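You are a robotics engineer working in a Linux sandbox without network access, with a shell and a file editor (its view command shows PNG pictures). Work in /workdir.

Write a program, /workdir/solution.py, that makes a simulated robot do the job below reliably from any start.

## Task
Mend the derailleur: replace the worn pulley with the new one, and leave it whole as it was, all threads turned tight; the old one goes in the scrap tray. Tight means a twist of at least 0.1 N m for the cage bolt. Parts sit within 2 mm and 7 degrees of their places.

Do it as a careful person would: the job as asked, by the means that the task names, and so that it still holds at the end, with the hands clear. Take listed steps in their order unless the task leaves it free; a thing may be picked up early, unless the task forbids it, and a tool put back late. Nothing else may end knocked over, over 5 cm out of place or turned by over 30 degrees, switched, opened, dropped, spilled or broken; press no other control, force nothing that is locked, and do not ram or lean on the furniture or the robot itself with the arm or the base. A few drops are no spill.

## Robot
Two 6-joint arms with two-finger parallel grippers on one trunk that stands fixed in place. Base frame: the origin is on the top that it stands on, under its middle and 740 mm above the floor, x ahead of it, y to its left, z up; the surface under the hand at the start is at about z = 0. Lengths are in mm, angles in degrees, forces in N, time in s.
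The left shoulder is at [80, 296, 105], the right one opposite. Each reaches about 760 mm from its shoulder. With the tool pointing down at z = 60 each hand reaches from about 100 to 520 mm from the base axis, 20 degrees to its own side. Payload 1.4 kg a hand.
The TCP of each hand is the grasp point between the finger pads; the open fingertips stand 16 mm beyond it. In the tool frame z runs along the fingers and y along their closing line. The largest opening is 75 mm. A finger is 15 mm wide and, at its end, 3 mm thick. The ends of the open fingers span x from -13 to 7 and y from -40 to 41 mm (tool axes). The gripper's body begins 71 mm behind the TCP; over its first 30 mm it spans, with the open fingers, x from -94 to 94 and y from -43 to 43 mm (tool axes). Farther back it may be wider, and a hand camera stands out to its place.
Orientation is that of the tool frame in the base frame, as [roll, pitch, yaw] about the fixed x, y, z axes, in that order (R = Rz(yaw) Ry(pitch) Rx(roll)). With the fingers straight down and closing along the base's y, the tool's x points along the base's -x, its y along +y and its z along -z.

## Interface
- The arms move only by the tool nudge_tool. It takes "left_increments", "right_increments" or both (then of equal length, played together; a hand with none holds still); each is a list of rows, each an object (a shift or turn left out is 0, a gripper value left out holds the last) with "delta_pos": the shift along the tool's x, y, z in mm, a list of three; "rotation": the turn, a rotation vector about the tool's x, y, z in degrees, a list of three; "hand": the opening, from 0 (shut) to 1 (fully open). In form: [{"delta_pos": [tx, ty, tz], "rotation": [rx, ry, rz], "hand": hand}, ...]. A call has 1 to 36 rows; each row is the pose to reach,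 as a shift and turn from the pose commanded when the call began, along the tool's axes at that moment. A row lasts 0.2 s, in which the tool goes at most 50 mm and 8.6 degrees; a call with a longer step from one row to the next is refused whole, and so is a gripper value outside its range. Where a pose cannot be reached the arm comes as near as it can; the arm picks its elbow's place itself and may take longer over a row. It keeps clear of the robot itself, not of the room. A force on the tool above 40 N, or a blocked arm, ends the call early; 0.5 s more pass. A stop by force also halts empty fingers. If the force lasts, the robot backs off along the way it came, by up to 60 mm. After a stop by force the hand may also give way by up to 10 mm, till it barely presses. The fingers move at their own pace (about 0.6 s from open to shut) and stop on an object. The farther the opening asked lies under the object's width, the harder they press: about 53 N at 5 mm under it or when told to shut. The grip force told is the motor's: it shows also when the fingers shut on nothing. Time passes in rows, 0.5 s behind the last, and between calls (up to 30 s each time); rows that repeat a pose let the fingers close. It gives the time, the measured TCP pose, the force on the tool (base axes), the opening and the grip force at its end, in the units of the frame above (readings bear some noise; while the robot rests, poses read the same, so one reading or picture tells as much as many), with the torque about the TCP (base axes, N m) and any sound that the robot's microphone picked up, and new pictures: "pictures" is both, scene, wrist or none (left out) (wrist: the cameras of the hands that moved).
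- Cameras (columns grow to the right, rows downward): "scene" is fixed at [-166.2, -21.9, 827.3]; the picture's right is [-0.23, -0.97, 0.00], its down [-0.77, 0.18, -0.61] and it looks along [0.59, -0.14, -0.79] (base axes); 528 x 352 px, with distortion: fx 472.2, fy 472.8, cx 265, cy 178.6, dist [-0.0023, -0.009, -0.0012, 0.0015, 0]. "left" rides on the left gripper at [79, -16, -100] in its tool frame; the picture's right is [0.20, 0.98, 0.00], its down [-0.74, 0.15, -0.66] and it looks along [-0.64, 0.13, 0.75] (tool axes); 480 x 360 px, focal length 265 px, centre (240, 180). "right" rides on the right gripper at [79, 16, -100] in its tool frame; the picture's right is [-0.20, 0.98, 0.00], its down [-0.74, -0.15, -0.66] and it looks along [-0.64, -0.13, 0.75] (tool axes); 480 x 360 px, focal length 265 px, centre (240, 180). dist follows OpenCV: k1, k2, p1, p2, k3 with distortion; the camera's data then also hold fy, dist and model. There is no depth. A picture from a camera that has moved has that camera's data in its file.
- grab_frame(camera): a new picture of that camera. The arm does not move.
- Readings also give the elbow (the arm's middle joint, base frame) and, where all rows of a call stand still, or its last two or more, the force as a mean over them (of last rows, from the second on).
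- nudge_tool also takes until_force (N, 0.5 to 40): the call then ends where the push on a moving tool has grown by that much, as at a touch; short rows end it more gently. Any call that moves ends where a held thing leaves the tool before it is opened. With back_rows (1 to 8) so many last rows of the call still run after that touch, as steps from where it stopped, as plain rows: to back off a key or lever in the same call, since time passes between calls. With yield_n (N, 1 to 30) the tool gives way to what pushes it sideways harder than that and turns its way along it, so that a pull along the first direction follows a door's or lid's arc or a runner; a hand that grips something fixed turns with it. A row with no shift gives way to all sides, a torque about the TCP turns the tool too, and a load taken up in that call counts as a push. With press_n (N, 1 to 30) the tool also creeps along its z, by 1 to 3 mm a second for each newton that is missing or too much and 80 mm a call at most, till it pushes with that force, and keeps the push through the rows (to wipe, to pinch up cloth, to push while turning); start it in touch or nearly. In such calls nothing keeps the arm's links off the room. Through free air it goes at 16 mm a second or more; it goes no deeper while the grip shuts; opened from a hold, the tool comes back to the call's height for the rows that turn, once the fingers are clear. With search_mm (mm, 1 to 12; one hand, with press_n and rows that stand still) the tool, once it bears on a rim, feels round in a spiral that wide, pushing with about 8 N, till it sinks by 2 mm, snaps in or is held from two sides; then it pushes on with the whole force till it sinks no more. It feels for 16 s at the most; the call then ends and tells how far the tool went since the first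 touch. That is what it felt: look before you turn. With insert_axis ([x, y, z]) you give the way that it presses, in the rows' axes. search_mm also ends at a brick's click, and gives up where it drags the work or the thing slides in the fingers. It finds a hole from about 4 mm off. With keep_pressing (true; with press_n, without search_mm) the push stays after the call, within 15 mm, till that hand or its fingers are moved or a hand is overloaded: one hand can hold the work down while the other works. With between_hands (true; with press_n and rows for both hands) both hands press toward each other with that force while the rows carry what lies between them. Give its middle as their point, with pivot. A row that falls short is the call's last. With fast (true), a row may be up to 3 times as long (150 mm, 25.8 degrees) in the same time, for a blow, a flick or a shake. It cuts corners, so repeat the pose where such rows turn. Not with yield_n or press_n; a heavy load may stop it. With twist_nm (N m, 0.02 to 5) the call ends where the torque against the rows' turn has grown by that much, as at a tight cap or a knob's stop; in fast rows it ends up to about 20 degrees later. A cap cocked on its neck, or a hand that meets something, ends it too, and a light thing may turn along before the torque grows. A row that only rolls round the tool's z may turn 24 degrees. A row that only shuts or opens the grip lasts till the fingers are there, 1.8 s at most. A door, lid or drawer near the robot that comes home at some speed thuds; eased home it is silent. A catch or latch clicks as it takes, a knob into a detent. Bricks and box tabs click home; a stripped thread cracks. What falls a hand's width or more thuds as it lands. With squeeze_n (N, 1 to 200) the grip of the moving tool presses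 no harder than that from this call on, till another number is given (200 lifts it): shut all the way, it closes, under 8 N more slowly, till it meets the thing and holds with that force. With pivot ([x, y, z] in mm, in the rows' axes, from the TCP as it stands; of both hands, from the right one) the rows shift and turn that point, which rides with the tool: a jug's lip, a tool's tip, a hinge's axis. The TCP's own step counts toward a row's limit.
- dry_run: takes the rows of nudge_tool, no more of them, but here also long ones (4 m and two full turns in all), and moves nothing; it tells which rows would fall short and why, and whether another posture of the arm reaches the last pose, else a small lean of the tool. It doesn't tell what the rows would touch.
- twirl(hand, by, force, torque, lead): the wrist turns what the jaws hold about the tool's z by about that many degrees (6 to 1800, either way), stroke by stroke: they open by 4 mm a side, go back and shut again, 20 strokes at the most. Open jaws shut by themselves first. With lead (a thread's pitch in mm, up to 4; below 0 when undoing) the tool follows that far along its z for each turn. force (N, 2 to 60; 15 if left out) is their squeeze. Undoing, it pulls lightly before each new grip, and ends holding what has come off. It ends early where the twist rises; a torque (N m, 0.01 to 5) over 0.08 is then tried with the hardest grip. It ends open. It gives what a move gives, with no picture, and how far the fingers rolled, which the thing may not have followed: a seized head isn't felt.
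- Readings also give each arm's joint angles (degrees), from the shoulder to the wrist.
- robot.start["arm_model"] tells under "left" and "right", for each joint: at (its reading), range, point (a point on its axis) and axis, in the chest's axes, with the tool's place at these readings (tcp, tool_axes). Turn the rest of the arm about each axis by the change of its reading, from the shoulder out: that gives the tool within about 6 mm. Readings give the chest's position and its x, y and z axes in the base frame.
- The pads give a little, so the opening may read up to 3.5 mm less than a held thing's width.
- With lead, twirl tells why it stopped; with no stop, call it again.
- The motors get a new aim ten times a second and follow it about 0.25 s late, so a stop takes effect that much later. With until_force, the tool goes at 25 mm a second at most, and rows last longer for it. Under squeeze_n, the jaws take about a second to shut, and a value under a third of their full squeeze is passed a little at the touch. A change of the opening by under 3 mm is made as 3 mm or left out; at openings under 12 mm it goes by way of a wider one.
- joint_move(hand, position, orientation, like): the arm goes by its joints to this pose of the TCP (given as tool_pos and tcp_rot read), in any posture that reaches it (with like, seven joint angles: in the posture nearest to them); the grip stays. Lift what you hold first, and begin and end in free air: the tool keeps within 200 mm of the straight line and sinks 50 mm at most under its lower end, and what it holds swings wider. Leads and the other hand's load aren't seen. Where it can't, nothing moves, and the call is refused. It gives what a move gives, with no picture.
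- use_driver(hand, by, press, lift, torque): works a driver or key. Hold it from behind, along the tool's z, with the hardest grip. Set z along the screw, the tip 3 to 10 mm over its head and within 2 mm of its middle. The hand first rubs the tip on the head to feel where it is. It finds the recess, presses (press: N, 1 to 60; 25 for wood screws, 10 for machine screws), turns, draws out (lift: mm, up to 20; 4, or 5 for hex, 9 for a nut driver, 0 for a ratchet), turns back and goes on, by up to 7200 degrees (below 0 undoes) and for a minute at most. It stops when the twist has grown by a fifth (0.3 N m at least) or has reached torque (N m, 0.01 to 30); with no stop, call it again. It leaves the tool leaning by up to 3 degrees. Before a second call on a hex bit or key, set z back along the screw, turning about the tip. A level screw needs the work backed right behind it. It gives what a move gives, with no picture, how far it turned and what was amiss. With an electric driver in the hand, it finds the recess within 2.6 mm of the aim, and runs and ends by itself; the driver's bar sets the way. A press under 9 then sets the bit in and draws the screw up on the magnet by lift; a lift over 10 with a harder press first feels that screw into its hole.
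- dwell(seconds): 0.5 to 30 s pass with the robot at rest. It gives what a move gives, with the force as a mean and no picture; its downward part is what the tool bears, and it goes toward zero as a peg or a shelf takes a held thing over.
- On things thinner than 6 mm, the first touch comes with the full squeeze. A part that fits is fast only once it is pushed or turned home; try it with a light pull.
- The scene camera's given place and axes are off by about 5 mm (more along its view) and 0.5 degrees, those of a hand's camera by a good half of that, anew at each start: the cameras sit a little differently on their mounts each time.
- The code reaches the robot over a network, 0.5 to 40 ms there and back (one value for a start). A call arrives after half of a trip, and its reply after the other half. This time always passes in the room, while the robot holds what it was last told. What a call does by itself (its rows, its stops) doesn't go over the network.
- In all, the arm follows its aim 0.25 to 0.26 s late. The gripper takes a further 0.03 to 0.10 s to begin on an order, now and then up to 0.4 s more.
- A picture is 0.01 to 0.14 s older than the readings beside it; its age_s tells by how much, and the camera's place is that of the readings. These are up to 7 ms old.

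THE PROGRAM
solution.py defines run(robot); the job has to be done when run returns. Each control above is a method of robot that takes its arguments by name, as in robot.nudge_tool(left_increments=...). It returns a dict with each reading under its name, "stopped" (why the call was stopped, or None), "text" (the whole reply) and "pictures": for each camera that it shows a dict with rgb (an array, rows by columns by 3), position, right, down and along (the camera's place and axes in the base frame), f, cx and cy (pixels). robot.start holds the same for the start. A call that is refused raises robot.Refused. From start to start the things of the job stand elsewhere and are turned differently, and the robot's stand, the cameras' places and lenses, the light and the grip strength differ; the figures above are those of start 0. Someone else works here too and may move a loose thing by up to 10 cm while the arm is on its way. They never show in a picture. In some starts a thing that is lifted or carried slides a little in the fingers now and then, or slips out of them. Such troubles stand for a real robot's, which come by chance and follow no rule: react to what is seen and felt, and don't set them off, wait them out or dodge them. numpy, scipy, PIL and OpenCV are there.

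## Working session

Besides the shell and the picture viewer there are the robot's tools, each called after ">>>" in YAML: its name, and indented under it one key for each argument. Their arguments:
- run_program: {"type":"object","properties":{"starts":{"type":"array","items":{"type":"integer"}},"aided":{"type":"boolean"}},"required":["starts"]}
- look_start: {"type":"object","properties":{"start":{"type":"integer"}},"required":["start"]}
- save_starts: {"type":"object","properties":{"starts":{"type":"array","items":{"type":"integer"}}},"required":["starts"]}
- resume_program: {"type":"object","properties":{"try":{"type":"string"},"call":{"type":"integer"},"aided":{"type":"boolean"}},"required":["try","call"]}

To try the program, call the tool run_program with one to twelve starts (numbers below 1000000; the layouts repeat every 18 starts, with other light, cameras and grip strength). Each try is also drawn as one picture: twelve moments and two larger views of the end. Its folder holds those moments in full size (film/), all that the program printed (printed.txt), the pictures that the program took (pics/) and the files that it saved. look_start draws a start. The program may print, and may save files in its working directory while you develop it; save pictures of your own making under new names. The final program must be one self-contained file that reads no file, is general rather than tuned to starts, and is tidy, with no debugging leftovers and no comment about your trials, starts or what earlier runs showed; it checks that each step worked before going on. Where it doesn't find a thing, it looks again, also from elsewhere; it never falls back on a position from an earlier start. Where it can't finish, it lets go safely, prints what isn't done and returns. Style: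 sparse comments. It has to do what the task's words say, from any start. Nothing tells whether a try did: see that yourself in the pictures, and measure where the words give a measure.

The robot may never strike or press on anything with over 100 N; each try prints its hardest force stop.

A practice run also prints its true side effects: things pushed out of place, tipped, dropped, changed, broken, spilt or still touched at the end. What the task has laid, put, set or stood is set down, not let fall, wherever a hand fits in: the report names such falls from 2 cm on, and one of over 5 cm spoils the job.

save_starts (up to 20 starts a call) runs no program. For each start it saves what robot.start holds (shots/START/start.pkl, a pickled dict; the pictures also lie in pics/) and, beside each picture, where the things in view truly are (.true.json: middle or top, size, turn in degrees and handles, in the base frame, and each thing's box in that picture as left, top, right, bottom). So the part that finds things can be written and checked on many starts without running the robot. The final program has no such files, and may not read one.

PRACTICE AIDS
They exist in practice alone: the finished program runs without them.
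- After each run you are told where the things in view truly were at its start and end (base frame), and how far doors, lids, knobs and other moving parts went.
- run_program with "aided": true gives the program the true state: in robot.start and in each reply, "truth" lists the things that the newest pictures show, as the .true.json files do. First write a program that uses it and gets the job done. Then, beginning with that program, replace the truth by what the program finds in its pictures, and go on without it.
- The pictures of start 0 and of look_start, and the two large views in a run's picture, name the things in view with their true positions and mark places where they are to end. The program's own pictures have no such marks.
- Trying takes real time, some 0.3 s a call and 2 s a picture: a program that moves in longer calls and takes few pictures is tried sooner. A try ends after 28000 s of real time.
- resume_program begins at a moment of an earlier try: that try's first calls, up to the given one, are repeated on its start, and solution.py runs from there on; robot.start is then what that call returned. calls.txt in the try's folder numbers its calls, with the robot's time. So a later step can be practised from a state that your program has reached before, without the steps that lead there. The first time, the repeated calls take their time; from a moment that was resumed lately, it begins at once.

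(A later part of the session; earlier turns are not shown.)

```bash
cd /workdir; cat src/b_vision.py src/c_arm.py
```

```text
# ---------------------------------------------------------------- fitting outlines to pictures

class Picture:
    def __init__(self, data, width=OPEN):
        self.rgb = np.asarray(data['rgb'])
        self.image = cv2.GaussianBlur(self.rgb.astype(np.float32), (0, 0), 0.7)
        self.f, self.centre = float(data['f']), np.array([data['cx'], data['cy']], float)
        self.width = width
        self.blocked = np.zeros(self.rgb.shape[:2], np.uint8)
        self.camera = None

    def pixels(self, points):
        """Of points in the camera's frame."""
        return self.centre + self.f * points[..., :2] / np.maximum(points[..., 2:], 1.0)

    def project(self, points):
        return self.pixels(self.camera.inverse()(points))

    def on_plane(self, pixel, z):
        ray = self.camera.R @ np.r_[(np.asarray(pixel) - self.centre) / self.f, 1]
        return self.camera.p + ray * (z - self.camera.p[2]) / min(ray[2], -1e-3)

    def colours(self, pixels, order=cv2.INTER_CUBIC):
        at = (pixels - 0.5).astype(np.float32)
        return cv2.remap(self.image, at[..., 0], at[..., 1], order, borderMode=cv2.BORDER_REPLICATE)

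    def free(self, pixels):
        size = np.array(self.blocked.shape[::-1])
        at = np.clip(pixels, 0, size - 1).astype(int)
        return ((pixels > 3) & (pixels < size - 3)).all(-1) & (self.blocked[at[..., 1], at[..., 0]] == 0)

    def block(self, points, margin=3):
        """Masks the hull of points in the camera's frame."""
        hull = cv2.convexHull(np.round(self.pixels(points)).astype(np.int32))
        cv2.fillConvexPoly(self.blocked, hull, 1)
        cv2.polylines(self.blocked, [hull], True, 1, 2 * margin)

    def without(self, points):
        self.block(points)
        return self

    def block_fingers(self, mount):
        body = np.vstack([FINGER, [[6, 26, -70], [-55, 0, -60], [6, 0, -62]]]) + [0, self.width / 2, -TIP]
        for side in (-1, 1):
            for piece in ([0, 1, 2, 3, 4, 8], [0, 4, 5, 6, 7, 8]):
                self.block(mount.inverse()(body[piece] * [1, side, 1]))
        self.blocked[int(self.centre[1] + 0.39 * self.f):] = 1

    def outline(self, edges, view, cover=()):
        """Pixels, outward normals and visibility of edges whose frame lies at view in the camera's."""
        pixels = self.pixels(view(edges.points))
        along = self.pixels(view(edges.points + 0.1 * edges.tangents)) - pixels
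        along /= np.linalg.norm(along, axis=1, keepdims=True) + 1e-12
        eye = view.inverse().p
        sight = eye - edges.points
        facing = (edges.tangents[:, 1] * sight[:, 0] - edges.tangents[:, 0] * sight[:, 1]) / sight[:, 2]
        seen = self.free(pixels) & ~covered(edges.points, eye, cover) & (~edges.walled | (facing < 0.08))
        return pixels, along[:, ::-1] * [-1, 1], seen

    def find_steps(self, pixels, normals, step, reach):
        """Offsets along the normals to the best colour steps, and their strengths."""
        s = np.arange(-reach - 1, reach + 1.01, 0.5)
        line = pixels[:, None] + s[None, :, None] * normals[:, None]
        across = (normals[:, ::-1] * [1, -1])[:, None]
        profile = np.einsum('nsc,nc->ns', sum(self.colours(line + k * across) for k in (-0.7, 0, 0.7)) / 3, step)
        slope = profile[:, :-2] - profile[:, 2:]
        left, middle, right, s = slope[:, :-2], slope[:, 1:-1], slope[:, 2:], s[2:-2]
        score = np.where((middle >= left) & (middle >= right), middle * np.exp(-0.6 * (s / reach) ** 2), 0)
        best = np.arange(len(pixels)), score.argmax(1)
        bend = np.minimum(left[best] - 2 * middle[best] + right[best], -1e-6)
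        offset = s[best[1]] + np.clip(0.25 * (left[best] - right[best]) / bend, -0.5, 0.5)
        return offset, np.where(score[best] > 0, middle[best], 0)

    def match(self, pixels, normals, step, shifts):
        """How well an outline agrees with the picture at each of the shifts, from -1 to 1."""
        at = pixels[None] + shifts[:, None]
        change = self.colours(at - 1.3 * normals, cv2.INTER_LINEAR) - self.colours(at + 1.3 * normals, cv2.INTER_LINEAR)
        return (np.tanh(np.einsum('knc,nc->kn', change, step) / 35) * self.free(at)).mean(1)


def pixel_grid(reach, pitch=1.0):
    s = np.arange(-reach, reach + 0.01, pitch)
    return np.stack(np.meshgrid(s, s), -1).reshape(-1, 2)


class Fit:
    """Least squares for parameters x, from the prior x = 0 with the given covariance.
    layout(x) lists (picture, edges, view, cover) for all that is to be matched."""
    NOISE = 0.3

    def __init__(self, layout, covariance, search=0, reaches=(3, 2, 1.5, 1.5)):
        self.layout = layout
        self.prior = np.linalg.inv(covariance)
        self.x = np.zeros(len(covariance))
        self.information = np.zeros_like(self.prior)
        self.names, self.good = np.zeros(0, object), np.zeros(0, bool)
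        shift = self.best_shift(search) if search else 0.0
        for reach in reaches:
            self.improve(reach, shift)
            shift = 0.0
        self.covariance = np.linalg.inv(self.prior + self.information)

    def best_shift(self, search):
        shifts = pixel_grid(search, 1.0 if search < 10 else 1.5)
        total = -0.02 * (shifts ** 2).sum(1) / search ** 2
        for picture, edges, view, cover in self.layout(self.x):
            pixels, normals, seen = picture.outline(edges, view, cover)
            if seen.any():
                total = total + seen.sum() / 100 * picture.match(pixels[seen], normals[seen], edges.step[seen], shifts)
        return shifts[total.argmax()]

    def pixels(self, x):
        return np.vstack([picture.pixels(view(edges.points)) for picture, edges, view, _ in self.layout(x)])

    def improve(self, reach, shift):
        rows = []
        for picture, edges, view, cover in self.layout(self.x):
            pixels, normals, seen = picture.outline(edges, view, cover)
            pixels = pixels + shift
            offset, strength = picture.find_steps(pixels, normals, edges.step, reach)
            rows.append((pixels + offset[:, None] * normals, normals, seen & picture.free(pixels), strength,
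                         np.sign(edges.step.sum(1).round(2)), edges.name))
        found, normals, seen, strength, glare, names = (np.concatenate(column) for column in zip(*rows))
        now = self.pixels(self.x)
        slopes = np.stack([((self.pixels(self.x + 0.01 * d) - now) * normals).sum(1) / 0.01
                           for d in np.eye(len(self.x))] + [glare], 1)
        gap = ((found - now) * normals).sum(1)
        # The last unknown is how far bright things spread over dark ones.
        prior = np.pad(self.prior, (0, 1))
        prior[-1, -1] = 1 / 0.2 ** 2
        trust = seen * np.clip((strength - 5) / 8, 0, 1)
        noise = max(self.NOISE, reach / 5)
        weight = trust / noise ** 2
        for _ in range(5):
            normal = slopes.T @ (slopes * weight[:, None])
            step = np.linalg.solve(normal + prior, slopes.T @ (weight * gap) - prior @ np.r_[self.x, 0])
            miss = gap - slopes @ step
            weight = trust / noise ** 2 / (1 + (miss / (1.5 * noise)) ** 2) ** 2
        self.x = self.x + step[:-1]
        self.information = normal[:-1, :-1] - np.outer(normal[:-1, -1], normal[-1, :-1]) / (normal + prior)[-1, -1]
        self.names, self.good = names[seen], ((trust > 0.3) & (abs(miss) < 0.6))[seen]

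    def count(self, *names):
        return int(self.good[np.isin(self.names, names)].sum() if names else self.good.sum())

    def share(self, *names):
        return self.count(*names) / max(1, np.isin(self.names, names).sum() if names else len(self.good))


def spread(*sigmas):
    return np.diag(np.square(np.hstack(sigmas), dtype=float))


def find_mount(pictures):
    """The camera's pose in the fingertips' frame, from the outlines of the fingers."""
    nominal = Pose(CAMERA_POS - [0, 0, TIP], CAMERA_ROT)
    fingers = [finger_edges(picture.width).placed(Pose([0, 0, -TIP])) for picture in pictures]
    start = nominal
    for search, reaches in ((16, (5, 4, 3)), (0, (3, 2, 1.5, 1.5))):
        fit = Fit(lambda x: [(picture, edges, start.plus(x).inverse(), ()) for picture, edges in zip(pictures, fingers)],
                  spread([4] * 3, [0.2] * 3), search, reaches)
        start = Pose(start.plus(fit.x).p, nominal.R) if search else start.plus(fit.x)
    return start, fit.share()


# ---------------------------------------------------------------- the arm

def strides(way, pace):
    return max(np.linalg.norm(way[:3]) / pace, np.linalg.norm(way[3:]) / 7.5)


class Chain:
    JOINTS = [0, 1, 3, 4, 5, 6]

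    def __init__(self, start):
        model, chest = start['arm_model']['right'], np.array(start['chest position'])
        self.at, self.limits, points, axes = (np.array(model[key], float)[self.JOINTS]
                                              for key in ('at', 'range', 'point', 'axis'))
        self.points, self.axes = points + chest, axes / np.linalg.norm(axes, axis=1, keepdims=True)
        tool = Rotation.from_matrix(np.array(model['tool_axes']).T).as_matrix()
        self.tip = Pose(model['tcp'] + chest, tool) @ Pose([0, 0, TIP])
        self.foot = self.points[0] * [1, 1, 0]

    def forward(self, q):
        """The fingertips' pose and its slopes by the joint angles."""
        link, joints = Pose(), []
        for point, axis, angle in zip(self.points, self.axes, q - self.at):
            joints.append((link(point), link.R @ axis))
            R = cv2.Rodrigues(axis * np.radians(angle))[0]
            link = link @ Pose(point - R @ point, R)
        tip = link @ self.tip
        points, axes = (np.array(column) for column in zip(*joints))
        return tip, np.hstack([np.radians(np.cross(axes, tip.p - points)), axes]).T

    def solve(self, goal):
        """Joint angles for a pose, and by how many degrees they keep clear of their ends."""
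        base = heading(goal.p - self.foot)
        q = np.array([base, 25, 80, 65, 90, wrap(base - heading(-goal.R[:, 0]))])
        for _ in range(25):
            tip, slopes = self.forward(q)
            miss = goal.minus(tip)
            if abs(miss).max() < 0.05:
                ends = np.minimum(q - self.limits[:, 0], self.limits[:, 1] - q)
                return q, min(ends.min(), q[2] - 20)
            step = np.linalg.solve(slopes.T @ slopes + 1e-3 * np.eye(6), slopes.T @ miss)
            q = q + step / max(1, abs(step).max() / 15)
        return q, -90.0


class Arm:
    """The right arm. Poses are those of the fingertips' middle; what the motors read is corrected by
    offsets that are learnt from pictures of the derailleur."""
    SLACK = np.array([0.13, 0.06, 0.06, 0.08, 0.1, 0.12])
    SOFT = 0.4
    FRICTION = np.array([0.12, 0.27, 0.27, 0.11, 0.17, 0.17])

    def __init__(self, robot):
        self.robot, self.reply = robot, robot.start
        self.chain = Chain(robot.start)
        self.mount = Pose(CAMERA_POS - [0, 0, TIP], CAMERA_ROT)
        self.offsets = np.zeros(18)
        self.doubt = spread([0.5, 0.7, 0.7, 1.2, 1.2, 1.5], [10, 10, 5], [1, 1, 4], [1.2] * 3, [0.7] * 3)
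        self.slack = np.zeros(6)
        self.aim = self.reading

    @property
    def reading(self):
        R = Rotation.from_euler('xyz', self.reply['right_tcp_rot'], degrees=True).as_matrix()
        return Pose(self.reply['right_tool_pos'], R) @ Pose([0, 0, TIP])

    @property
    def joints(self):
        return np.array(self.reply['right_joint angles'])[Chain.JOINTS]

    @property
    def width(self):
        return float(self.reply['right_width'])

    @property
    def force(self):
        return np.array(self.reply['right_contact_force'])

    @property
    def pose(self):
        return self.reading.plus(self.sensitivity(self.joints) @ self.offsets + self.slack)

    def sensitivity(self, q):
        tip, slopes = self.chain.forward(q)
        lever = np.radians(np.cross(np.eye(3), tip.p - self.chain.foot - [300, 0, 80])).T
        none = np.zeros((3, 3))
        return np.hstack([slopes, np.block([[np.eye(3), lever, tip.R, none], [none, np.eye(3), none, tip.R]])])

    def slack_spread(self):
        slopes = self.chain.forward(self.joints)[1] * self.SLACK
        return slopes @ slopes.T + spread([0.12] * 3, [0.05] * 3)

    def uncertainty(self):
        A = self.sensitivity(self.joints)
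        return A @ self.doubt @ A.T + self.slack_spread()

    def learn(self, pose, covariance):
        A = self.sensitivity(self.joints)
        gain = self.doubt @ A.T @ np.linalg.inv(A @ self.doubt @ A.T + self.slack_spread() + covariance)
        self.offsets = self.offsets + gain @ (pose.minus(self.reading) - A @ self.offsets)
        self.doubt = self.doubt - gain @ A @ self.doubt + 1e-4 * np.eye(18)

    def believe(self, pose):
        self.slack = pose.minus(self.reading) - self.sensitivity(self.joints) @ self.offsets

    def as_read(self, goal):
        return goal.plus(-self.sensitivity(self.chain.solve(goal)[0]) @ self.offsets - self.slack)

    def room(self, goal):
        return self.chain.solve(self.as_read(goal))[1]

    def picture(self):
        picture = Picture(self.robot.grab_frame(camera='right')['pictures']['right'], self.width)
        picture.camera = self.pose @ self.mount
        picture.block_fingers(self.mount)
        return picture

    def play(self, aims, widths=None, touching=False, **options):
        """Sends commanded poses, one a row, and keeps track of where the command ends."""
        back = Pose([0, 0, -TIP])
        origin, rows = (self.aim @ back).inverse(), []
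        for aim, width in zip(aims, np.broadcast_to(widths, len(aims))):
            step = origin @ aim @ back
            rows.append({'delta_pos': step.p.tolist(), 'rotation': turn_vector(step.R).tolist()})
            if width is not None:
                rows[-1]['hand'] = float(np.clip(width / OPEN, 0, 1))
        self.reply = self.robot.nudge_tool(right_increments=rows, **options)
        if self.cut_short:
            way = [pose for a, b in zip([self.aim] + aims, aims) for pose in line(a, b, 8)]
            aims = [min(way, key=lambda pose: np.linalg.norm(pose.minus(self.reading)))]
        self.aim = aims[-1]
        if not touching:
            self.lag = np.clip(self.lag, -1.3 * self.FRICTION, 1.3 * self.FRICTION)

    @property
    def cut_short(self):
        return bool(self.reply['stopped']) or 'out of reach' in self.reply['text']

    @property
    def lag(self):
        """How far each joint trails its command."""
        return np.linalg.solve(self.chain.forward(self.joints)[1], self.aim.minus(self.reading))

    @lag.setter
    def lag(self, lag):
        self.aim = self.reading.plus(self.chain.forward(self.joints)[1] @ lag)

    def go(self, aim, width=None, pace=25.0, hold=0, **options):
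        n = int(strides(aim.minus(self.aim), pace)) + 1
        self.play(line(self.aim, aim, min(n, 36 - hold)) + [aim] * hold, width, **options)

    def shift(self, by, width=None, **options):
        self.go(self.aim.shifted(by), width, **options)

    def move(self, goal, width=None, touching=False, **options):
        """A straight move that leads each joint by its friction."""
        if np.abs(goal.minus(self.pose)).max() > 12:
            self.slack = np.zeros(6)
        aim = self.as_read(goal)
        slopes = self.chain.forward(self.chain.solve(aim)[0])[1]
        travel = np.linalg.solve(slopes, aim.minus(self.reading))
        share = np.clip(abs(travel) / self.SOFT, 0, 1)
        lead = share * self.FRICTION * np.sign(travel) + (1 - share) * np.clip(self.lag, -self.FRICTION, self.FRICTION)
        self.go(aim.plus(slopes @ lead), width, touching=touching, **options)
        if not touching and not self.cut_short:
            self.lag += np.where(abs(travel) > 0.6, 0.6, 0) * (lead - self.lag)

    def travel(self, goal, width=None, pace=25.0):
        """A move through free air in which the joints turn evenly."""
        self.slack = np.zeros(6)
        a, b = (self.chain.solve(pose)[0] for pose in (self.aim, self.as_read(goal)))
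        way = [self.chain.forward(q)[0] for q in np.linspace(a, b, 9)]
        n = int(8 * max(strides(q.minus(p), pace) for p, q in zip(way, way[1:]))) + 1
        aims = [self.chain.forward(q)[0] for q in np.linspace(a, b, n + 1)[1:]]
        for k in range(0, n, 36):
            self.play(aims[k:k + 36], width)
            if self.reply['stopped']:
                break

    def settle(self, goal, within=0.5, tries=6):
        for _ in range(tries):
            miss = goal.minus(self.pose)
            if np.linalg.norm(miss[:3] * [1, 1, 0.7]) < within and np.linalg.norm(miss[3:]) < 0.8:
                return True
            self.move(goal)
        return False

    def fingers(self, width, **options):
        self.play([self.aim] * 3, width, touching=True, **options)

    def roll(self, angle, rise=0.0, pace=20.0, **options):
        """Turns about the fingers' axis, anticlockwise as seen from above."""
        start, n = self.pose, min(35, int(abs(angle) / pace) + 1)
        zero, aims = self.as_read(start).p, []
        for share in np.arange(1, n + 1) / n:
            turned = Pose(R=spin(-angle * share))
            shift = self.as_read((start @ turned).raised(rise * share)).p - zero
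            aims.append((self.aim @ turned).shifted(shift))
        self.play(aims + aims[-1:], **options)

    def rub(self, goal, reach, press):
        """Slides to and fro through a pose, first toward it and then other ways, bearing down by press mm."""
        aim, first = self.as_read(goal).raised(-press), heading(goal.p - self.pose.p)
        self.play([aim.shifted(spin(first + 60 * (k // 12)) @ [reach * np.sin((k + 1) * np.pi / 6), 0, 0])
                   for k in range(36)], touching=True)
```

```bash
cd /workdir; cat src/d_find.py src/e_job.py
```

```text
# ---------------------------------------------------------------- finding things

class Grid:
    """Cells of a level plane, x along the rows."""

    def __init__(self, low, high, pitch):
        self.low, self.pitch = np.array(low), pitch
        self.xy = np.stack(np.meshgrid(*(np.arange(a, b, pitch) for a, b in zip(low, high)), indexing='ij'), -1)

    def points(self, z):
        return np.dstack([self.xy, np.full(self.xy.shape[:2], z)])

    def lookup(self, values, points):
        cells = np.clip(np.round((points[:, :2] - self.low) / self.pitch), 0, np.subtract(values.shape, 1)).astype(int)
        return values[cells[:, 0], cells[:, 1]]

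    def view(self, picture, z):
        """The picture's colours on the plane at height z, and where they are seen."""
        pixels = picture.project(self.points(z))
        return picture.colours(pixels, cv2.INTER_LINEAR), picture.free(pixels)

    def stencil(self, reach):
        s = self.pitch * np.arange(-(reach // self.pitch), reach // self.pitch + 1)
        return np.stack(np.meshgrid(s, s, indexing='ij'), -1)

    def peak(self, values):
        return values.max(), self.xy[np.unravel_index(values.argmax(), values.shape)]

    def best_place(self, values, pattern, reach, yaws):
        """The score and pose at which a pattern, a function of x and y, agrees best with the values."""
        best = -np.inf, None
        for yaw in yaws:
            kernel = pattern(*np.moveaxis(self.stencil(reach) @ spin(yaw)[:2, :2], -1, 0)).astype(np.float32)
            score, place = self.peak(cv2.filter2D(np.float32(values), -1, kernel / abs(kernel).sum(),
                                                  borderType=cv2.BORDER_CONSTANT))
            if score > best[0]:
                best = score, Pose([*place, 0], spin(yaw))
        return best


def plate_candidates(picture, z, most=6):
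    """Poses at height z where two dark bolts on bright discs stand the plate's span apart."""
    grid = Grid(picture.camera.p[:2] - 330, picture.camera.p[:2] + 330, 1.5)
    colours, seen = grid.view(picture, z)
    light = np.log(colours[..., :2].mean(2) + 15)
    radius = np.linalg.norm(grid.stencil(13), axis=2)
    disc, ring = (cv2.filter2D(light, -1, part / part.sum()) for part in (radius < 5, (radius > 8.5) & (radius < 13)))
    score = (ring - disc) * seen
    peaks = np.argwhere((score == cv2.dilate(score, np.ones((13, 13)))) & (score > 0.5))
    spots = sorted(((score[i, j], grid.xy[i, j]) for i, j in peaks), key=lambda spot: -spot[0])[:20]
    pairs = [(min(s, t), Pose([*(a + b) / 2, z], spin(heading(b - a))))
             for k, (s, a) in enumerate(spots) for t, b in spots[:k] if abs(np.linalg.norm(b - a) - SPAN) < 8]
    return [pose for _, pose in sorted(pairs, key=lambda pair: -pair[0])[:most]]


def box(x, y, half_x, half_y):
    return (abs(x) < half_x) & (abs(y) < half_y)


class Table:
    """Tells things on the table by their colour, with the grey fingers as the white standard."""

    def __init__(self, pictures, foot):
        self.grid = Grid(foot[:2] - [100, 560], foot[:2] + [700, 560], 4.0)
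        self.radius = np.linalg.norm(self.grid.xy - foot[:2], axis=2)
        fingers = np.vstack([picture.image[200:270][picture.blocked[200:270] > 0] for picture in pictures])
        self.white = np.median(fingers / (fingers.mean(1, keepdims=True) + 1e-3), 0)
        views = [self.hues(picture, 0) for picture in pictures]
        self.tint = np.median(np.hstack([warmth[seen & (self.radius < 330)] for _, warmth, seen in views]))

    def hues(self, picture, z):
        """Red over green and red over blue on a plane, and where they are seen."""
        colours, seen = self.grid.view(picture, z)
        red, green, blue = np.moveaxis(np.log(colours / self.white + 4), -1, 0)
        return red - green, red - blue, seen & (self.radius < 700)

    def surface(self, pictures, z=0):
        """1 where the table is bare, -1 under grey things."""
        bare = grey = False
        for picture in pictures:
            _, warmth, seen = self.hues(picture, z)
            bare = bare | seen & (abs(warmth - self.tint) < 0.14)
            grey = grey | seen & (abs(warmth - 0.05) < 0.18)
        return np.where(bare, 1, -1 * grey)

    def tray(self, pictures):
        def pattern(x, y):
            return 1.5 * (box(x, y, 100, 80) & ~box(x, y, 80, 60)) - box(x, y, 70, 50)
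        score, pose = self.grid.best_place(self.surface(pictures, 15), pattern, 130, range(0, 180, 5))
        return pose if score > 0.45 else None

    def leaflet(self, pictures):
        """The middle of its front edge, with y pointing behind it."""
        def pattern(x, y):
            return 1.0 * (box(x, y, 235, 30) & ((y < 0) | (abs(x) > 210))) - box(x, y - 25, 210, 25)
        score, pose = self.grid.best_place(self.surface(pictures), pattern, 245, range(0, 360, 4))
        return pose if score > 0.65 else None

    def driver(self, pictures):
        votes = np.zeros(self.radius.shape, np.float32)
        for picture in pictures:
            for z in (85, 115, 145):
                redness, warmth, seen = self.hues(picture, z)
                votes += seen * np.where(warmth - redness > 0.8, 1, -0.5)
        score, place = self.grid.peak(cv2.GaussianBlur(votes, (0, 0), 1))
        return place if score > 1.5 else None

    def red_spot(self, pictures, leaflet, z=12):
        """Where most red lies within a pulley's outline, leaving out the leaflet's print."""
        radius = np.linalg.norm(self.grid.stencil(48), axis=2)
        disc, around = radius < 25, (radius > 32) & (radius < 48)
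        score = np.zeros(self.radius.shape)
        for picture in pictures:
            redness, warmth, seen = self.hues(picture, z)
            red = seen & (redness > 0.3) & (warmth < 1.35 * redness)
            if leaflet:
                red &= ~behind_leaflet(leaflet.inverse()(self.grid.points(z)), leaflet.inverse()(picture.camera.p))
            score = np.maximum(score, cv2.filter2D(np.float32(red), -1, disc / disc.sum() - around / around.sum()))
        score, place = self.grid.peak(score)
        return place if score > 0.15 else None


def behind_leaflet(points, eye):
    depth, lead = points @ LEAFLET_FACE, eye @ LEAFLET_FACE
    x = eye[0] + (points[..., 0] - eye[0]) * lead / np.maximum(lead - depth, 1)
    return (depth < 0) & (abs(x) < LEAFLET_SIZE[0] / 2 + 15)


# ---------------------------------------------------------------- looking and moving about

NEAR_VIEWS = [(h, 225, 150, 0) for h in (55, 27, 0, -27)]
FAR_VIEWS = [(h, 330, 210, 20) for h in (-26, -9, 8, 25)]
MORE_VIEWS = [(h, 280, 150, 5) for h in (45, 15, -15, -45)] + [(h, 160, 155, 0) for h in (-35, 0, 35)]
POST = Pose([SPAN, 0, PULLEY_Z])
HIGH = 105.0


def spun(pose, angles):
    return [pose @ Pose(R=spin(angle)) for angle in angles]


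def level(pose):
    return Pose(pose.p, spin(heading(pose.R[:, 0])))


def fit_part(picture, edges, guesses, sigmas, search, least=20):
    """The pose of a part that agrees best with a picture, or None."""
    found = []
    for guess in guesses:
        fit = Fit(lambda x: [(picture, edges, picture.camera.inverse() @ guess.plus(x), ())], spread(*sigmas), search)
        found.append((fit.count(), fit.share(), guess.plus(fit.x)))
    count, share, pose = max(found, key=lambda entry: entry[0])
    return pose if count >= least and share > 0.5 else None


class Bench:
    """What the hand knows of its surroundings, and how it gets about in them."""

    def __init__(self, robot):
        self.arm = Arm(robot)
        self.frame = self.table = self.bare = self.leaflet = self.tray = None
        self.columns = []
        self.on_post, self.plate_on = WORN.placed(POST @ Pose(R=spin(180))), True
        self.load = self.held = None

    def outline(self):
        edges, cover = STAND + GUIDE.placed(Pose([0, 0, PULLEY_Z], spin(180))), list(STAND_COVER)
        if self.on_post:
            cover.append((64, (SPAN, 0), (SPAN, 0), 25))
        edges += self.on_post or INNER
        if self.plate_on:
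            edges += PLATE.placed(PLATE_SEAT)
            cover += moved_cover(PLATE_COVER, PLATE_SEAT) + [(HEAD_Z, (x, 0), (x, 0), 4.3) for x in (0, SPAN)]
        return edges, cover

    def picture(self):
        picture = self.arm.picture()
        return picture.without(self.arm.mount.inverse()(self.held(self.load.points))) if self.load else picture

    def look(self, search=4):
        """Takes a picture and corrects the hand's pose by the derailleur, if enough of that shows."""
        arm, picture = self.arm, self.picture()
        edges, cover = self.outline()
        arm.slack = np.zeros(6)
        prior = arm.pose
        fit = Fit(lambda x: [(picture, edges, (prior.plus(x) @ arm.mount).inverse() @ self.frame, cover)],
                  4 * arm.uncertainty(), search, (5, 4, 3, 2, 1.5, 1.5) if search > 8 else (3, 2, 1.5, 1.5))
        if fit.count() > 24 and fit.share() > 0.5:
            if fit.count() > 50:
                arm.learn(prior.plus(fit.x), 4 * fit.covariance)
            arm.believe(prior.plus(fit.x))
        picture.camera = arm.pose @ arm.mount
        return picture

    def servo(self, goal):
        self.arm.move(goal)
        self.arm.settle(goal)
        return self.look()

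    def at(self, x, y, z, yaw):
        return self.frame @ Pose([x, y, z], down(yaw))

    def outlook(self, bearing, radius, z, lean=0):
        return Pose(self.arm.chain.foot + spin(bearing) @ [radius, 0, z], spin(bearing) @ turn([0, -lean, 0]) @ down(0))

    def outward(self):
        """The heading, in the derailleur's frame, that points away from the arm's foot."""
        return heading(self.frame.R.T @ (self.frame(PLATE_SEAT.p) - self.arm.chain.foot))

    def travel(self, goal, width=None):
        self.arm.travel(goal, width, 15 if self.load else 25)
        if self.arm.reply['stopped']:
            raise Trouble('the hand was stopped on its way: ' + self.arm.reply['stopped'])

    def views(self, outlooks):
        for outlook in outlooks:
            self.travel(self.outlook(*outlook), None if self.load else OPEN)
            yield self.look(8) if self.frame else self.picture()

    def calibrate_camera(self):
        arm = self.arm
        pictures = [Picture(arm.robot.start['pictures']['right'], arm.width)]
        for width in (20, 40, 10):
            self.travel(self.outlook(width - 15, 290, 140), width)
            arm.fingers(width)
            pictures.append(Picture(arm.robot.grab_frame(camera='right')['pictures']['right'], arm.width))
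            arm.mount, share = find_mount(pictures)
            if share > 0.7:
                return
        raise Trouble("the fingers can't be made out in the hand's camera")

    def find_derailleur(self):
        edges, cover = self.outline()
        for picture in chain([self.picture()], self.views([(10, 225, 150)] + MORE_VIEWS[:4] + NEAR_VIEWS)):
            for plate in plate_candidates(picture, PLATE_Z):
                for guess in spun(plate, (0, 180)):
                    view = picture.camera.inverse()
                    fit = Fit(lambda x: [(picture, edges, view @ guess.plus(x) @ PLATE_SEAT.inverse(), cover)],
                              spread([2, 2, 6], [3, 3, 2]), 0, (6, 5, 4, 3, 2, 1.5))
                    if fit.count() > 80 and fit.share() > 0.6:
                        seen = guess.plus(fit.x)
                        self.frame = level(seen).at_height(PLATE_Z) @ PLATE_SEAT.inverse()
                        self.arm.learn(self.frame @ PLATE_SEAT @ seen.inverse() @ self.arm.pose, spread([2] * 3, [1] * 3))
                        return
        raise Trouble("the derailleur wasn't found")

    def calibrate_arm(self):
        out = self.outward()
        for ahead, yaw, lean in ((0, 0, 0), (10, -55, 0), (0, 0, 22), (10, 40, 0), (20, 80, 0)):
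            tips = self.frame @ PLATE_SEAT @ Pose([0, 0, HIGH + 5 - PLATE_Z], spin(out + yaw))
            self.travel(tips @ Pose([ahead, 0, 0], turn([0, -lean, 0]) @ down(0)), 45)
            self.look(12)

    def survey(self):
        pictures = list(self.views(NEAR_VIEWS + FAR_VIEWS))
        self.table = Table(pictures, self.arm.chain.foot)
        self.bare = self.table.surface(pictures) > 0
        self.leaflet, self.tray = self.table.leaflet(pictures), self.table.tray(pictures)
        driver = self.table.driver(pictures)
        self.columns = [] if driver is None else [(157, driver, driver, 22)]
        return pictures

    def gap(self, points):
        """The least distance of points from the things that stand up from the table."""
        solids = STAND_SOLIDS + [(73, (SPAN, 0), (SPAN, 0), 26)] * bool(self.on_post) \
            + [(RIB_Z, (0, 0), (SPAN, 0), 15)] * self.plate_on
        gaps = [np.maximum(off_line(points, a, b) - radius, points[:, 2] - top).min()
                for top, a, b, radius in moved_cover(solids, self.frame) + self.columns]
        if self.leaflet:
            local = self.leaflet.inverse()(points)
            outside = abs(local[:, 0]) - LEAFLET_SIZE[0] / 2, local[:, 2] - LEAFLET_SIZE[1], local @ LEAFLET_FACE
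            gaps.append(np.max(outside, 0).min() - 10)
        return min(gaps)

    def backed(self, goal, by):
        """Drawn back along the fingers, and leant outward about the goal as far as it takes to be reached."""
        across = spin(heading(goal.p - self.arm.chain.foot))[:, 1]
        for lean in range(0, 48, 4):
            pose = Pose(goal.p, turn(-lean * across) @ goal.R) @ Pose([0, 0, -by])
            if self.arm.room(pose) > 3:
                break
        return pose

    def way_to(self, goal):
        """From a gate high over the table by way of a perch down to the goal."""
        perch, foot = self.backed(goal, 115), self.arm.chain.foot
        radius = min(300, np.linalg.norm((perch.p - foot)[:2]))
        gate = Pose(self.outlook(heading(perch.p - foot), radius, 125).p, down(heading(-perch.R[:, 0])))
        return [gate, perch, self.backed(goal, 45), goal]

    def plan(self, options, width):
        """Of options given as pose and cost, the way to the best that can be reached."""
        hand, roomy = hand_points(width), 14
        points = np.vstack([hand, self.held(self.load.points)]) if self.load else hand
        rim = arc([0, 0, 0], 24, 12, RED, 'rim').points
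        cover = moved_cover(self.outline()[1], self.frame)
        floor = np.where(cv2.erode(np.uint8(self.bare), np.ones((7, 7))), 0, 36)

        def clearance(pose):
            body = pose(hand[hand[:, 2] < -60])
            return min(roomy, self.gap(pose(points)), (body[:, 2] - self.table.grid.lookup(floor, body)).min() - 5)

        ranked = []
        for goal, cost in options:
            hidden = covered(goal.p + rim, (goal @ Pose([0, 0, -25]) @ self.arm.mount).p, cover).mean()
            cost += 8 * hidden + abs(wrap(heading(-goal.R[:, 0]) - heading(goal.p - self.arm.chain.foot))) / 60
            if clearance(goal) > 1:
                ranked.append((clearance(goal) - cost, cost, goal))
        best, chosen = -np.inf, None
        for bound, cost, goal in sorted(ranked, key=lambda entry: -entry[0]):
            if bound > best and self.arm.room(goal) > 2:
                way = self.way_to(goal)
                gap = min(clearance(pose) for a, b in zip(way, way[1:]) for pose in line(a, b, 5))
                if gap > 1 and gap - cost > best and min(map(self.arm.room, way)) > 1:
                    best, chosen = gap - cost, way
        return chosen

    def go_to_perch(self, way, width=None):
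        gate, perch = way[:2]
        if np.linalg.norm(self.arm.pose.p - perch.p) > 60:
            self.leave()
            self.travel(gate, width)
        self.travel(perch, width)

    def leave(self):
        """Draws the hand back and up to where it can travel freely."""
        arm = self.arm
        if arm.pose.p[2] < HIGH - 5:
            start = arm.pose
            for by in (45, 115):
                if arm.pose.p[2] < HIGH - 5:
                    arm.move(self.backed(start, min(by, (HIGH + 5 - start.p[2]) / abs(start.R[2, 2]))), pace=12)
        away = arm.pose.p - arm.chain.foot
        if np.linalg.norm(away[:2]) > 370 or arm.pose.tilt > 10 and arm.pose.p[2] < 150:
            place = self.outlook(heading(away), min(300, np.linalg.norm(away[:2])), 125).p
            self.travel(Pose(place, down(heading(-arm.pose.R[:, 0]))))

    def free_spot(self, near, radius):
        """A bare patch of table, within easy reach and just looked at."""
        grid = self.table.grid
        for _ in range(4):
            room = cv2.distanceTransform(np.uint8(self.bare), cv2.DIST_L2, 5) * grid.pitch
            for _, a, b, r in moved_cover(STAND_SOLIDS + [(73, (SPAN, 0), (SPAN, 0), 26)], self.frame):
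                room = np.minimum(room, off_line(grid.xy, a, b) - r)
            usable = (room > radius + 15) & (self.table.radius > 200) & (self.table.radius < 380)
            if not usable.any():
                break
            spot = grid.peak(np.where(usable, -np.linalg.norm(grid.xy - near[:2], axis=2), -1e6))[1]
            away = spot - self.arm.chain.foot[:2]
            self.leave()
            picture, = self.views([(heading(away), min(300, np.linalg.norm(away) + 10), 140)])
            patch = self.table.hues(picture, 0)[2] & (np.linalg.norm(grid.xy - spot, axis=2) < radius + 5)
            taken = patch & (self.table.surface([picture]) <= 0)
            if taken.sum() < 12:
                return Pose([*spot, 0])
            self.bare &= ~taken
        raise Trouble('there is no free patch of table')
```

```bash
cd /workdir; cat src/f_job.py
```

```text
# ---------------------------------------------------------------- the job

DISC_Z, HUB_WIDTH, RIB_WIDTH = 6.65, 22.3, 4.0
PITCH, THREAD, TIGHT = 0.8, 5.0, 0.1


def hub_grip(pulley, yaw, lean):
    """The fingers astride the hub with their lowest corner on the disc."""
    side = np.sign(lean)
    corner = [-side * min(6.2, 4 / np.tan(np.radians(2 * abs(lean) + 0.1))), 0, DISC_Z]
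    return Pose(pulley.p, pulley.R @ spin(yaw)) @ Pose(corner, turn([0, -lean, 0]) @ down(0)) @ Pose([-6.2 * side, 0, 0])


class Job(Bench):
    def __init__(self, robot):
        super().__init__(robot)
        self.new = self.parked = None

    def steps(self):
        return [('finding the parts', self.find_parts),
                ('undoing the first cage bolt', lambda: self.undo(0)),
                ('undoing the second cage bolt', lambda: self.undo(SPAN)),
                ('taking the cage plate off', self.remove_plate),
                ('scrapping the worn pulley', self.scrap_worn),
                ('fitting the new pulley', self.fit_new),
                ('putting the cage plate back', self.return_plate),
                ('running the second cage bolt in', lambda: self.run_in(SPAN)),
                ('running the first cage bolt in', lambda: self.run_in(0)),
                ('tightening the first cage bolt', lambda: self.tighten(0)),
                ('tightening the second cage bolt', lambda: self.tighten(SPAN)),
                ('checking the derailleur', self.inspect)]

    def find_parts(self):
        self.calibrate_camera()
        self.find_derailleur()
        self.calibrate_arm()
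        self.new = self.search_new(self.survey())

    # ------------------------------------------------------------ holding things

    def grip(self, width):
        self.arm.fingers(0, squeeze_n=40)
        return abs(self.arm.width - width) < 1.6

    def check_load(self, sigmas):
        """Measures anew how the load sits in the fingers."""
        arm = self.arm
        picture = arm.picture()
        pose = fit_part(picture, self.load, [arm.pose @ self.held], sigmas, 4, 12)
        if pose is None:
            raise Trouble('the part is not seen in the fingers')
        self.held = arm.pose.inverse() @ pose

    def release(self, width):
        self.arm.fingers(width)
        self.load = self.held = None

    def set_down(self, way, width):
        arm, goal = self.arm, way[-1]
        self.go_to_perch(way)
        arm.move(way[2], pace=12)
        arm.move(goal.raised(10), pace=8)
        arm.move(goal.raised(-5), pace=2, touching=True)
        pose = arm.pose @ self.held
        self.release(width)
        arm.shift(UP * 14, pace=4)
        return pose

    # ------------------------------------------------------------ the pulleys

    def search_new(self, pictures=()):
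        spot = self.table.red_spot(pictures, self.leaflet)
        more = self.views(NEAR_VIEWS + FAR_VIEWS + MORE_VIEWS)
        while spot is None:
            picture = next(more, None)
            if picture is None:
                raise Trouble("the new pulley wasn't found")
            spot = self.table.red_spot([picture], self.leaflet)
        return Pose([*spot, 5])

    def plan_hub_grip(self, pulley):
        options = [(hub_grip(pulley, yaw, lean), 5 * (lean != 0) + abs(lean) / 4)
                   for yaw in range(0, 360, 10) for lean in (0, 8, 15, 20, 25, 30, 35, 39, 42, 45, -15, -30)]
        way = self.plan(options, 36)
        if way is None:
            raise Trouble("the hand can't get at the pulley")
        return way

    def examine_new(self):
        """The new pulley's pose, however it lies, as seen from the perch; None if it isn't there."""
        self.go_to_perch(self.plan_hub_grip(self.new), 60)
        picture = self.picture()
        spot = self.table.red_spot([picture], self.leaflet)
        if spot is None:
            return None
        tilts = [np.zeros(3)] + [spin(way) @ [25, 0, 0] for way in range(0, 360, 60)]
        guesses = [Pose([*spot, 12], turn(tilt) @ spin(k * TOOTH / 4)) @ Pose([0, 0, -DISC_Z]) for tilt in tilts for k in range(4)]
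        pose = fit_part(picture, NEW, guesses, ([6, 6, 8], [10, 10, 5]), 8)
        if pose is None:
            self.new = Pose([*spot, 5])
        return pose

    def pick_pulley(self, edges, pose, goal):
        """Closes in on a pulley, following it in pictures, and grips its hub; goal is the hand's pose on it."""
        arm, grip = self.arm, pose.inverse() @ goal
        for back, sigma in ((45, 4), (12, 2), (5, 1)):
            goal = pose @ grip
            stage = self.backed(goal, back) if back > 20 else goal.shifted(pose.R[:, 2] * back)
            arm.move(stage, 60 if back > 20 else 36, pace=15)
            arm.settle(stage, 0.8 if back > 20 else 0.5, 3)
            seen = fit_part(self.picture(), edges, [pose], ([sigma] * 3, [sigma, sigma, 3]), 3 * sigma)
            if seen is None:
                return False
            pose = seen
        goal, normal = pose @ grip, pose.R[:, 2]
        arm.settle(goal.shifted(3 * normal), 0.6, 3)
        arm.move(goal.shifted(-4 * normal), pace=2, touching=True)
        arm.shift(2.5 * normal, touching=True)
        if not self.grip(HUB_WIDTH):
            arm.fingers(36)
            return False
        self.load, self.held = edges, grip.inverse()
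        return True

    def take_new(self):
        """Ends with the new pulley held square; one that can't be gripped so is first laid down nearby."""
        arm, spot = self.arm, None
        for _ in range(8):
            pose = self.examine_new()
            if pose is None:
                self.leave()
                self.new = self.search_new([self.picture()])
                continue
            self.new = pose = level(pose) if pose.tilt < 5 else pose
            way = self.plan_hub_grip(pose)
            square = (pose.inverse() @ way[-1]).tilt < 1
            if not square and spot is None:
                spot = self.free_spot(self.frame(POST.p), 35)
            self.go_to_perch(way, 60)
            if not self.pick_pulley(NEW, pose, way[-1]):
                self.leave()
                continue
            arm.shift(pose.R[:, 2] * 16, pace=3, touching=True)
            self.check_load(([1.5] * 3, [2 if square else 6] * 3))
            self.leave()
            if square:
                return
            options = [(place @ self.held.inverse(), 0) for place in spun(spot, range(0, 360, 15))]
            self.new = level(self.set_down(self.plan(options, 36), 36))
        raise Trouble("the new pulley couldn't be picked up")

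    def scrap_worn(self):
        arm, pose = self.arm, self.frame @ POST @ Pose(R=spin(180))
        goal = hub_grip(pose, self.outward() - 200, 0)
        for _ in range(3):
            self.leave()
            self.travel(goal.at_height(HIGH), 36)
            self.look(8)
            for height in (14, 5):
                self.servo(goal.raised(height))
            arm.settle(goal.raised(3), 0.6, 3)
            arm.move(goal.raised(-4), pace=2, touching=True)
            arm.shift(2.5 * UP, touching=True)
            if self.grip(HUB_WIDTH):
                break
            arm.fingers(36)
        else:
            raise Trouble("the worn pulley couldn't be gripped")
        self.load, self.held, self.on_post = WORN, goal.inverse() @ pose, None
        arm.shift(UP * 22, pace=2, touching=True)
        self.check_load(([1.5] * 3, [2, 2, 8]))
        self.leave()
        way = self.way_to_tray()
        pose = self.set_down(way, 36)
        arm.move(way[2], 60)
        if fit_part(self.picture(), WORN, spun(pose, (0, 11, 22)), ([4] * 3, [3, 3, 6]), 10) is None:
            raise Trouble('the worn pulley is not seen in the tray')

    def way_to_tray(self):
        more = self.views(NEAR_VIEWS + MORE_VIEWS)
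        for _ in range(14):
            if self.tray is None:
                picture = next(more, None)
                self.tray = picture and self.table.tray([picture])
                continue
            places = spun(self.tray.raised(4), range(0, 360, 15))
            way = self.plan([(place @ self.held.inverse(), 0) for place in places], 36)
            if way is None:
                break
            self.go_to_perch(way)
            before, self.tray = self.tray, self.table.tray([self.picture()])
            if self.tray and np.linalg.norm(self.tray.p - before.p) < 12:
                return way
        raise Trouble("the scrap tray wasn't found within reach")

    def fit_new(self):
        arm = self.arm
        self.take_new()
        self.travel(self.at(SPAN, 0, HIGH, self.outward()))
        self.look(8)
        for _ in range(5):
            self.check_load(([1] * 3, [1.5] * 3))
            goal = Pose(self.frame(POST.p), level(arm.pose @ self.held).R) @ self.held.inverse()
            self.servo(goal.raised(19))
            self.servo(goal.raised(17))
            if self.slide_home(goal, 17, 8, 9):
                break
            arm.move(goal.raised(22), pace=2, touching=True)
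        else:
            raise Trouble("the new pulley won't go onto its post")
        pose = Pose(self.frame(POST.p), level(arm.pose @ self.held).R)
        self.release(36)
        self.on_post = NEW[:0]
        arm.move(goal.raised(20), 60, pace=5)
        seen = fit_part(self.look(), NEW, [pose], ([2] * 3, [3, 3, 6]), 4)
        if seen is None or np.linalg.norm(seen.p - pose.p) > 2.5:
            raise Trouble('the new pulley is not seen home on its post')
        self.on_post = NEW[NEW.name == 'new'].placed(Pose(POST.p, level(self.frame.inverse() @ seen).R))

    def slide_home(self, goal, start, probe, caught):
        """Lowers the load from start mm over its seat; where it is caught on a rim, it is rubbed about."""
        arm = self.arm
        arm.settle(goal.raised(start), 0.4)
        arm.move(goal.raised(probe), pace=1.5, touching=True)
        for reach in (2.5, 3.5, 5):
            height = arm.pose.p[2] - goal.p[2]
            if height < caught:
                break
            arm.rub(goal.raised(height), reach, 3)
        arm.move(goal.raised(-3), pace=1.5, touching=True)
        return arm.pose.p[2] - goal.p[2] < 1.5

    # ------------------------------------------------------------ the plate

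    def rib_grips(self, plate):
        return [end @ Pose([0, 0, 2], down(0)) for end in spun(plate, (0, 180))]

    def remove_plate(self):
        arm, seat = self.arm, self.frame @ PLATE_SEAT
        spot = self.free_spot(seat.p, 52)
        goal = max(self.rib_grips(seat), key=lambda pose: -abs(arm.chain.solve(pose)[0][5]))
        self.travel(goal.at_height(HIGH), 14)
        self.look(8)
        self.servo(goal.raised(12))
        arm.move(goal, pace=4)
        arm.settle(goal, 0.4)
        if not self.grip(RIB_WIDTH):
            raise Trouble("the cage plate couldn't be gripped")
        self.load, self.held, self.plate_on = PLATE, arm.pose.inverse() @ seat, False
        arm.shift(UP * 20, pace=2, touching=True)
        self.check_load(([1] * 3, [0.5, 1.5, 0.5]))
        self.leave()
        places = spun(Pose(spot.raised(3).p, seat.R), range(0, 360, 15))
        way = self.plan([(place @ self.held.inverse(), abs(wrap(15 * k)) / 60) for k, place in enumerate(places)], 14)
        self.parked = level(self.set_down(way, 14))
        self.bare &= np.linalg.norm(self.table.grid.xy - self.parked.p[:2], axis=2) > 52

    def return_plate(self):
        arm, seat, pose = self.arm, self.frame @ PLATE_SEAT, self.parked
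        way = self.plan([(grip, 0) for grip in self.rib_grips(pose)], 14)
        grip = pose.inverse() @ way[-1]
        self.go_to_perch(way, 40)
        for back, sigma in ((45, 4), (14, 2)):
            arm.move((pose @ grip).raised(back), 40 if back > 20 else 14, pace=15)
            arm.settle((pose @ grip).raised(back), 0.7, 3)
            pose = fit_part(self.picture(), PLATE, [pose], ([sigma] * 3, [1, 1, sigma]), 3 * sigma)
            if pose is None:
                raise Trouble("the cage plate isn't where it was laid")
        arm.move(pose @ grip, pace=4)
        arm.settle(pose @ grip, 0.4)
        if not self.grip(RIB_WIDTH):
            raise Trouble("the cage plate couldn't be gripped")
        self.load, self.held = PLATE, arm.pose.inverse() @ pose
        arm.shift(UP * 20, pace=2, touching=True)
        self.leave()
        self.travel((seat @ self.held.inverse()).at_height(HIGH))
        self.look(8)
        for _ in range(4):
            self.check_load(([1, 1, 0.5], [0.5, 1.5, 0.5]))
            goal = seat @ self.held.inverse()
            self.servo(goal.raised(13))
            self.servo(goal.raised(11))
            arm.settle(goal.raised(11), 0.4)
            arm.move(goal.raised(4.5), pace=1.5)
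            if self.slide_home(goal, 4.5, -3, 1):
                break
            arm.move(goal.raised(18), pace=2, touching=True)
        else:
            raise Trouble("the cage plate won't go onto its posts")
        self.release(14)
        arm.shift(UP * 22, pace=5)
        self.plate_on = True
        self.inspect()

    # ------------------------------------------------------------ the bolts

    def wrist_range(self, x):
        out = self.outward()
        ends = [next(yaw for yaw in np.arange(out + 130 * way, out, -4 * way) if self.arm.room(self.at(x, 0, 80, yaw)) > 8)
                for way in (-1, 1)]
        return ends

    def bolt_height(self, picture, x):
        """How far a bolt's flange stands over the plate, or None."""
        view, found = picture.camera.inverse() @ self.frame, []
        for guess in (0, 2, 4, 6, 8):
            fit = Fit(lambda d: [(picture, FLANGE, view @ Pose(d + [x, 0, PLATE_Z + guess]), ())],
                      spread(0.1, 0.1, 2), 0, (2, 1.5, 1.5))
            found.append((fit.count(), guess + fit.x[2]))
        count, height = max(found)
        return height if count >= 6 else None

    def come_to_bolt(self, x, yaw):
        self.leave()
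        self.travel(self.at(x, 0, HIGH, yaw), 21)
        self.look(8)
        return self.bolt_height(self.servo(self.at(x, 0, 88, yaw)), x)

    def grip_flange(self, x, yaw, height, hard):
        """A hard grip is made with the tips bearing on the plate, lest they ride up over the flange."""
        arm = self.arm
        goal = self.at(x, 0, PLATE_Z + max(1.8 if hard else 1.3, height - 0.5), yaw)
        arm.move(goal)
        arm.settle(goal, 1.0, 3)
        if hard:
            arm.move(goal.raised(-8), pace=2, touching=True)
        arm.fingers(0, squeeze_n=200 if hard else 30)

    def turn_back(self, x, yaw, height):
        """Lets go of a bolt, rolls back to yaw and tells the bolt's height."""
        arm = self.arm
        arm.fingers(21)
        out = self.outward()
        now = out + wrap(heading(-self.frame.R.T @ arm.pose.R[:, 0]) - out)
        arm.move(self.at(x, 0, PLATE_Z + height + 8, now))
        arm.roll(yaw - now)
        return self.bolt_height(self.look(), x)

    def undo(self, x):
        low, high = self.wrist_range(x)
        rise = PITCH * (high - low) / 360
        self.come_to_bolt(x, low)
        height, free = 0.0, 0
        for stroke in range(24):
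            self.grip_flange(x, low, height, hard=height < 0.4)
            self.arm.roll(high - low, rise, pace=20 if height > 0.4 else 8, touching=True)
            height = blend(min(THREAD, height + rise), self.turn_back(x, low, height))
            free += height > THREAD - 0.45
            if free >= 3 and stroke * rise > THREAD:
                return
        raise Trouble("the bolt won't come undone")

    def run_in(self, x):
        low, high = self.wrist_range(x)
        sink = PITCH * (high - low) / 360
        height = blend(THREAD, self.come_to_bolt(x, high))
        for _ in range(24):
            hard = height < 1.0
            self.grip_flange(x, high, height, hard)
            if hard:
                self.arm.roll(low - high, -sink, pace=8, touching=True, twist_nm=0.06)
            else:
                self.arm.roll(low - high, -sink, touching=True)
            stopped = self.arm.cut_short
            height = blend(max(0, height - sink), self.turn_back(x, high, height))
            if hard and stopped and height < 0.6:
                return
        raise Trouble("the bolt won't run down")

    def twist(self, step, count):
        """Turns clockwise in small steps and yields the torque against that, as a running mean."""
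        readings = []
        for _ in range(count):
            self.arm.roll(-step, pace=1, touching=True)
            readings.append(self.arm.reply['right_wrist_torque'][2])
            if len(readings) >= 4:
                yield np.mean(readings[-4:])

    def tighten(self, x):
        arm = self.arm
        yaw = self.wrist_range(x)[1] - 30
        best = 0
        self.come_to_bolt(x, yaw)
        for _ in range(3):
            self.grip_flange(x, yaw, 0, hard=True)
            for _ in range(2):
                arm.roll(-15, pace=0.5, touching=True)
            self.turn_back(x, yaw, 0)
            idle = np.mean(list(self.twist(2, 6)))
            self.grip_head(x, yaw - 12)
            for torque in self.twist(2, 22):
                best = max(best, torque - idle)
                if best > TIGHT + 0.05 or arm.width > 6.8:
                    break
            self.turn_back(x, yaw, 0)
            if best > TIGHT + 0.005:
                print(f'A cage bolt holds a twist of {best:.2f} N m.')
                return
        print(f'Not certain: a cage bolt was only felt to hold {best:.2f} N m.')

    def grip_head(self, x, yaw):
        """Grips the hexagon across its flats, found by feel."""
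        arm = self.arm
        for k in range(4):
            goal = self.at(x, 0, PLATE_Z + 2.2, yaw - 20 * k)
            arm.move(goal, 16)
            arm.settle(goal, 0.6, 4)
            arm.fingers(0, squeeze_n=15)
            on_flats = arm.width < 7.1
            arm.fingers(16)
            if on_flats:
                break
        arm.fingers(0, squeeze_n=200)

    def inspect(self):
        self.leave()
        self.travel(self.at(SPAN / 2, 0, HIGH, 90 * np.sign(wrap(self.outward()))), OPEN)
        picture, seat = self.look(8), self.frame @ PLATE_SEAT
        seen = fit_part(picture, PLATE, [seat], ([2, 2, 0.5], [1, 1, 2]), 4)
        if seen is None or np.linalg.norm(seen.p - seat.p) > 2.5:
            raise Trouble('the cage plate is not seen on its seat')

    def withdraw(self):
        self.arm.fingers(max(self.arm.width, 36))
        self.leave()
        self.travel(self.outlook(-10, 230, 150))


def blend(expected, seen):
    return expected if seen is None else (expected + seen) / 2


def run(robot):
    job = Job(robot)
    steps = job.steps()
    try:
        while steps:
            steps[0][1]()
            steps.pop(0)
    except (Trouble, robot.Refused) as trouble:
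        print(f'Stopped: {trouble}. Not done: ' + ', '.join(name for name, _ in steps) + '.')
    job.withdraw()
```

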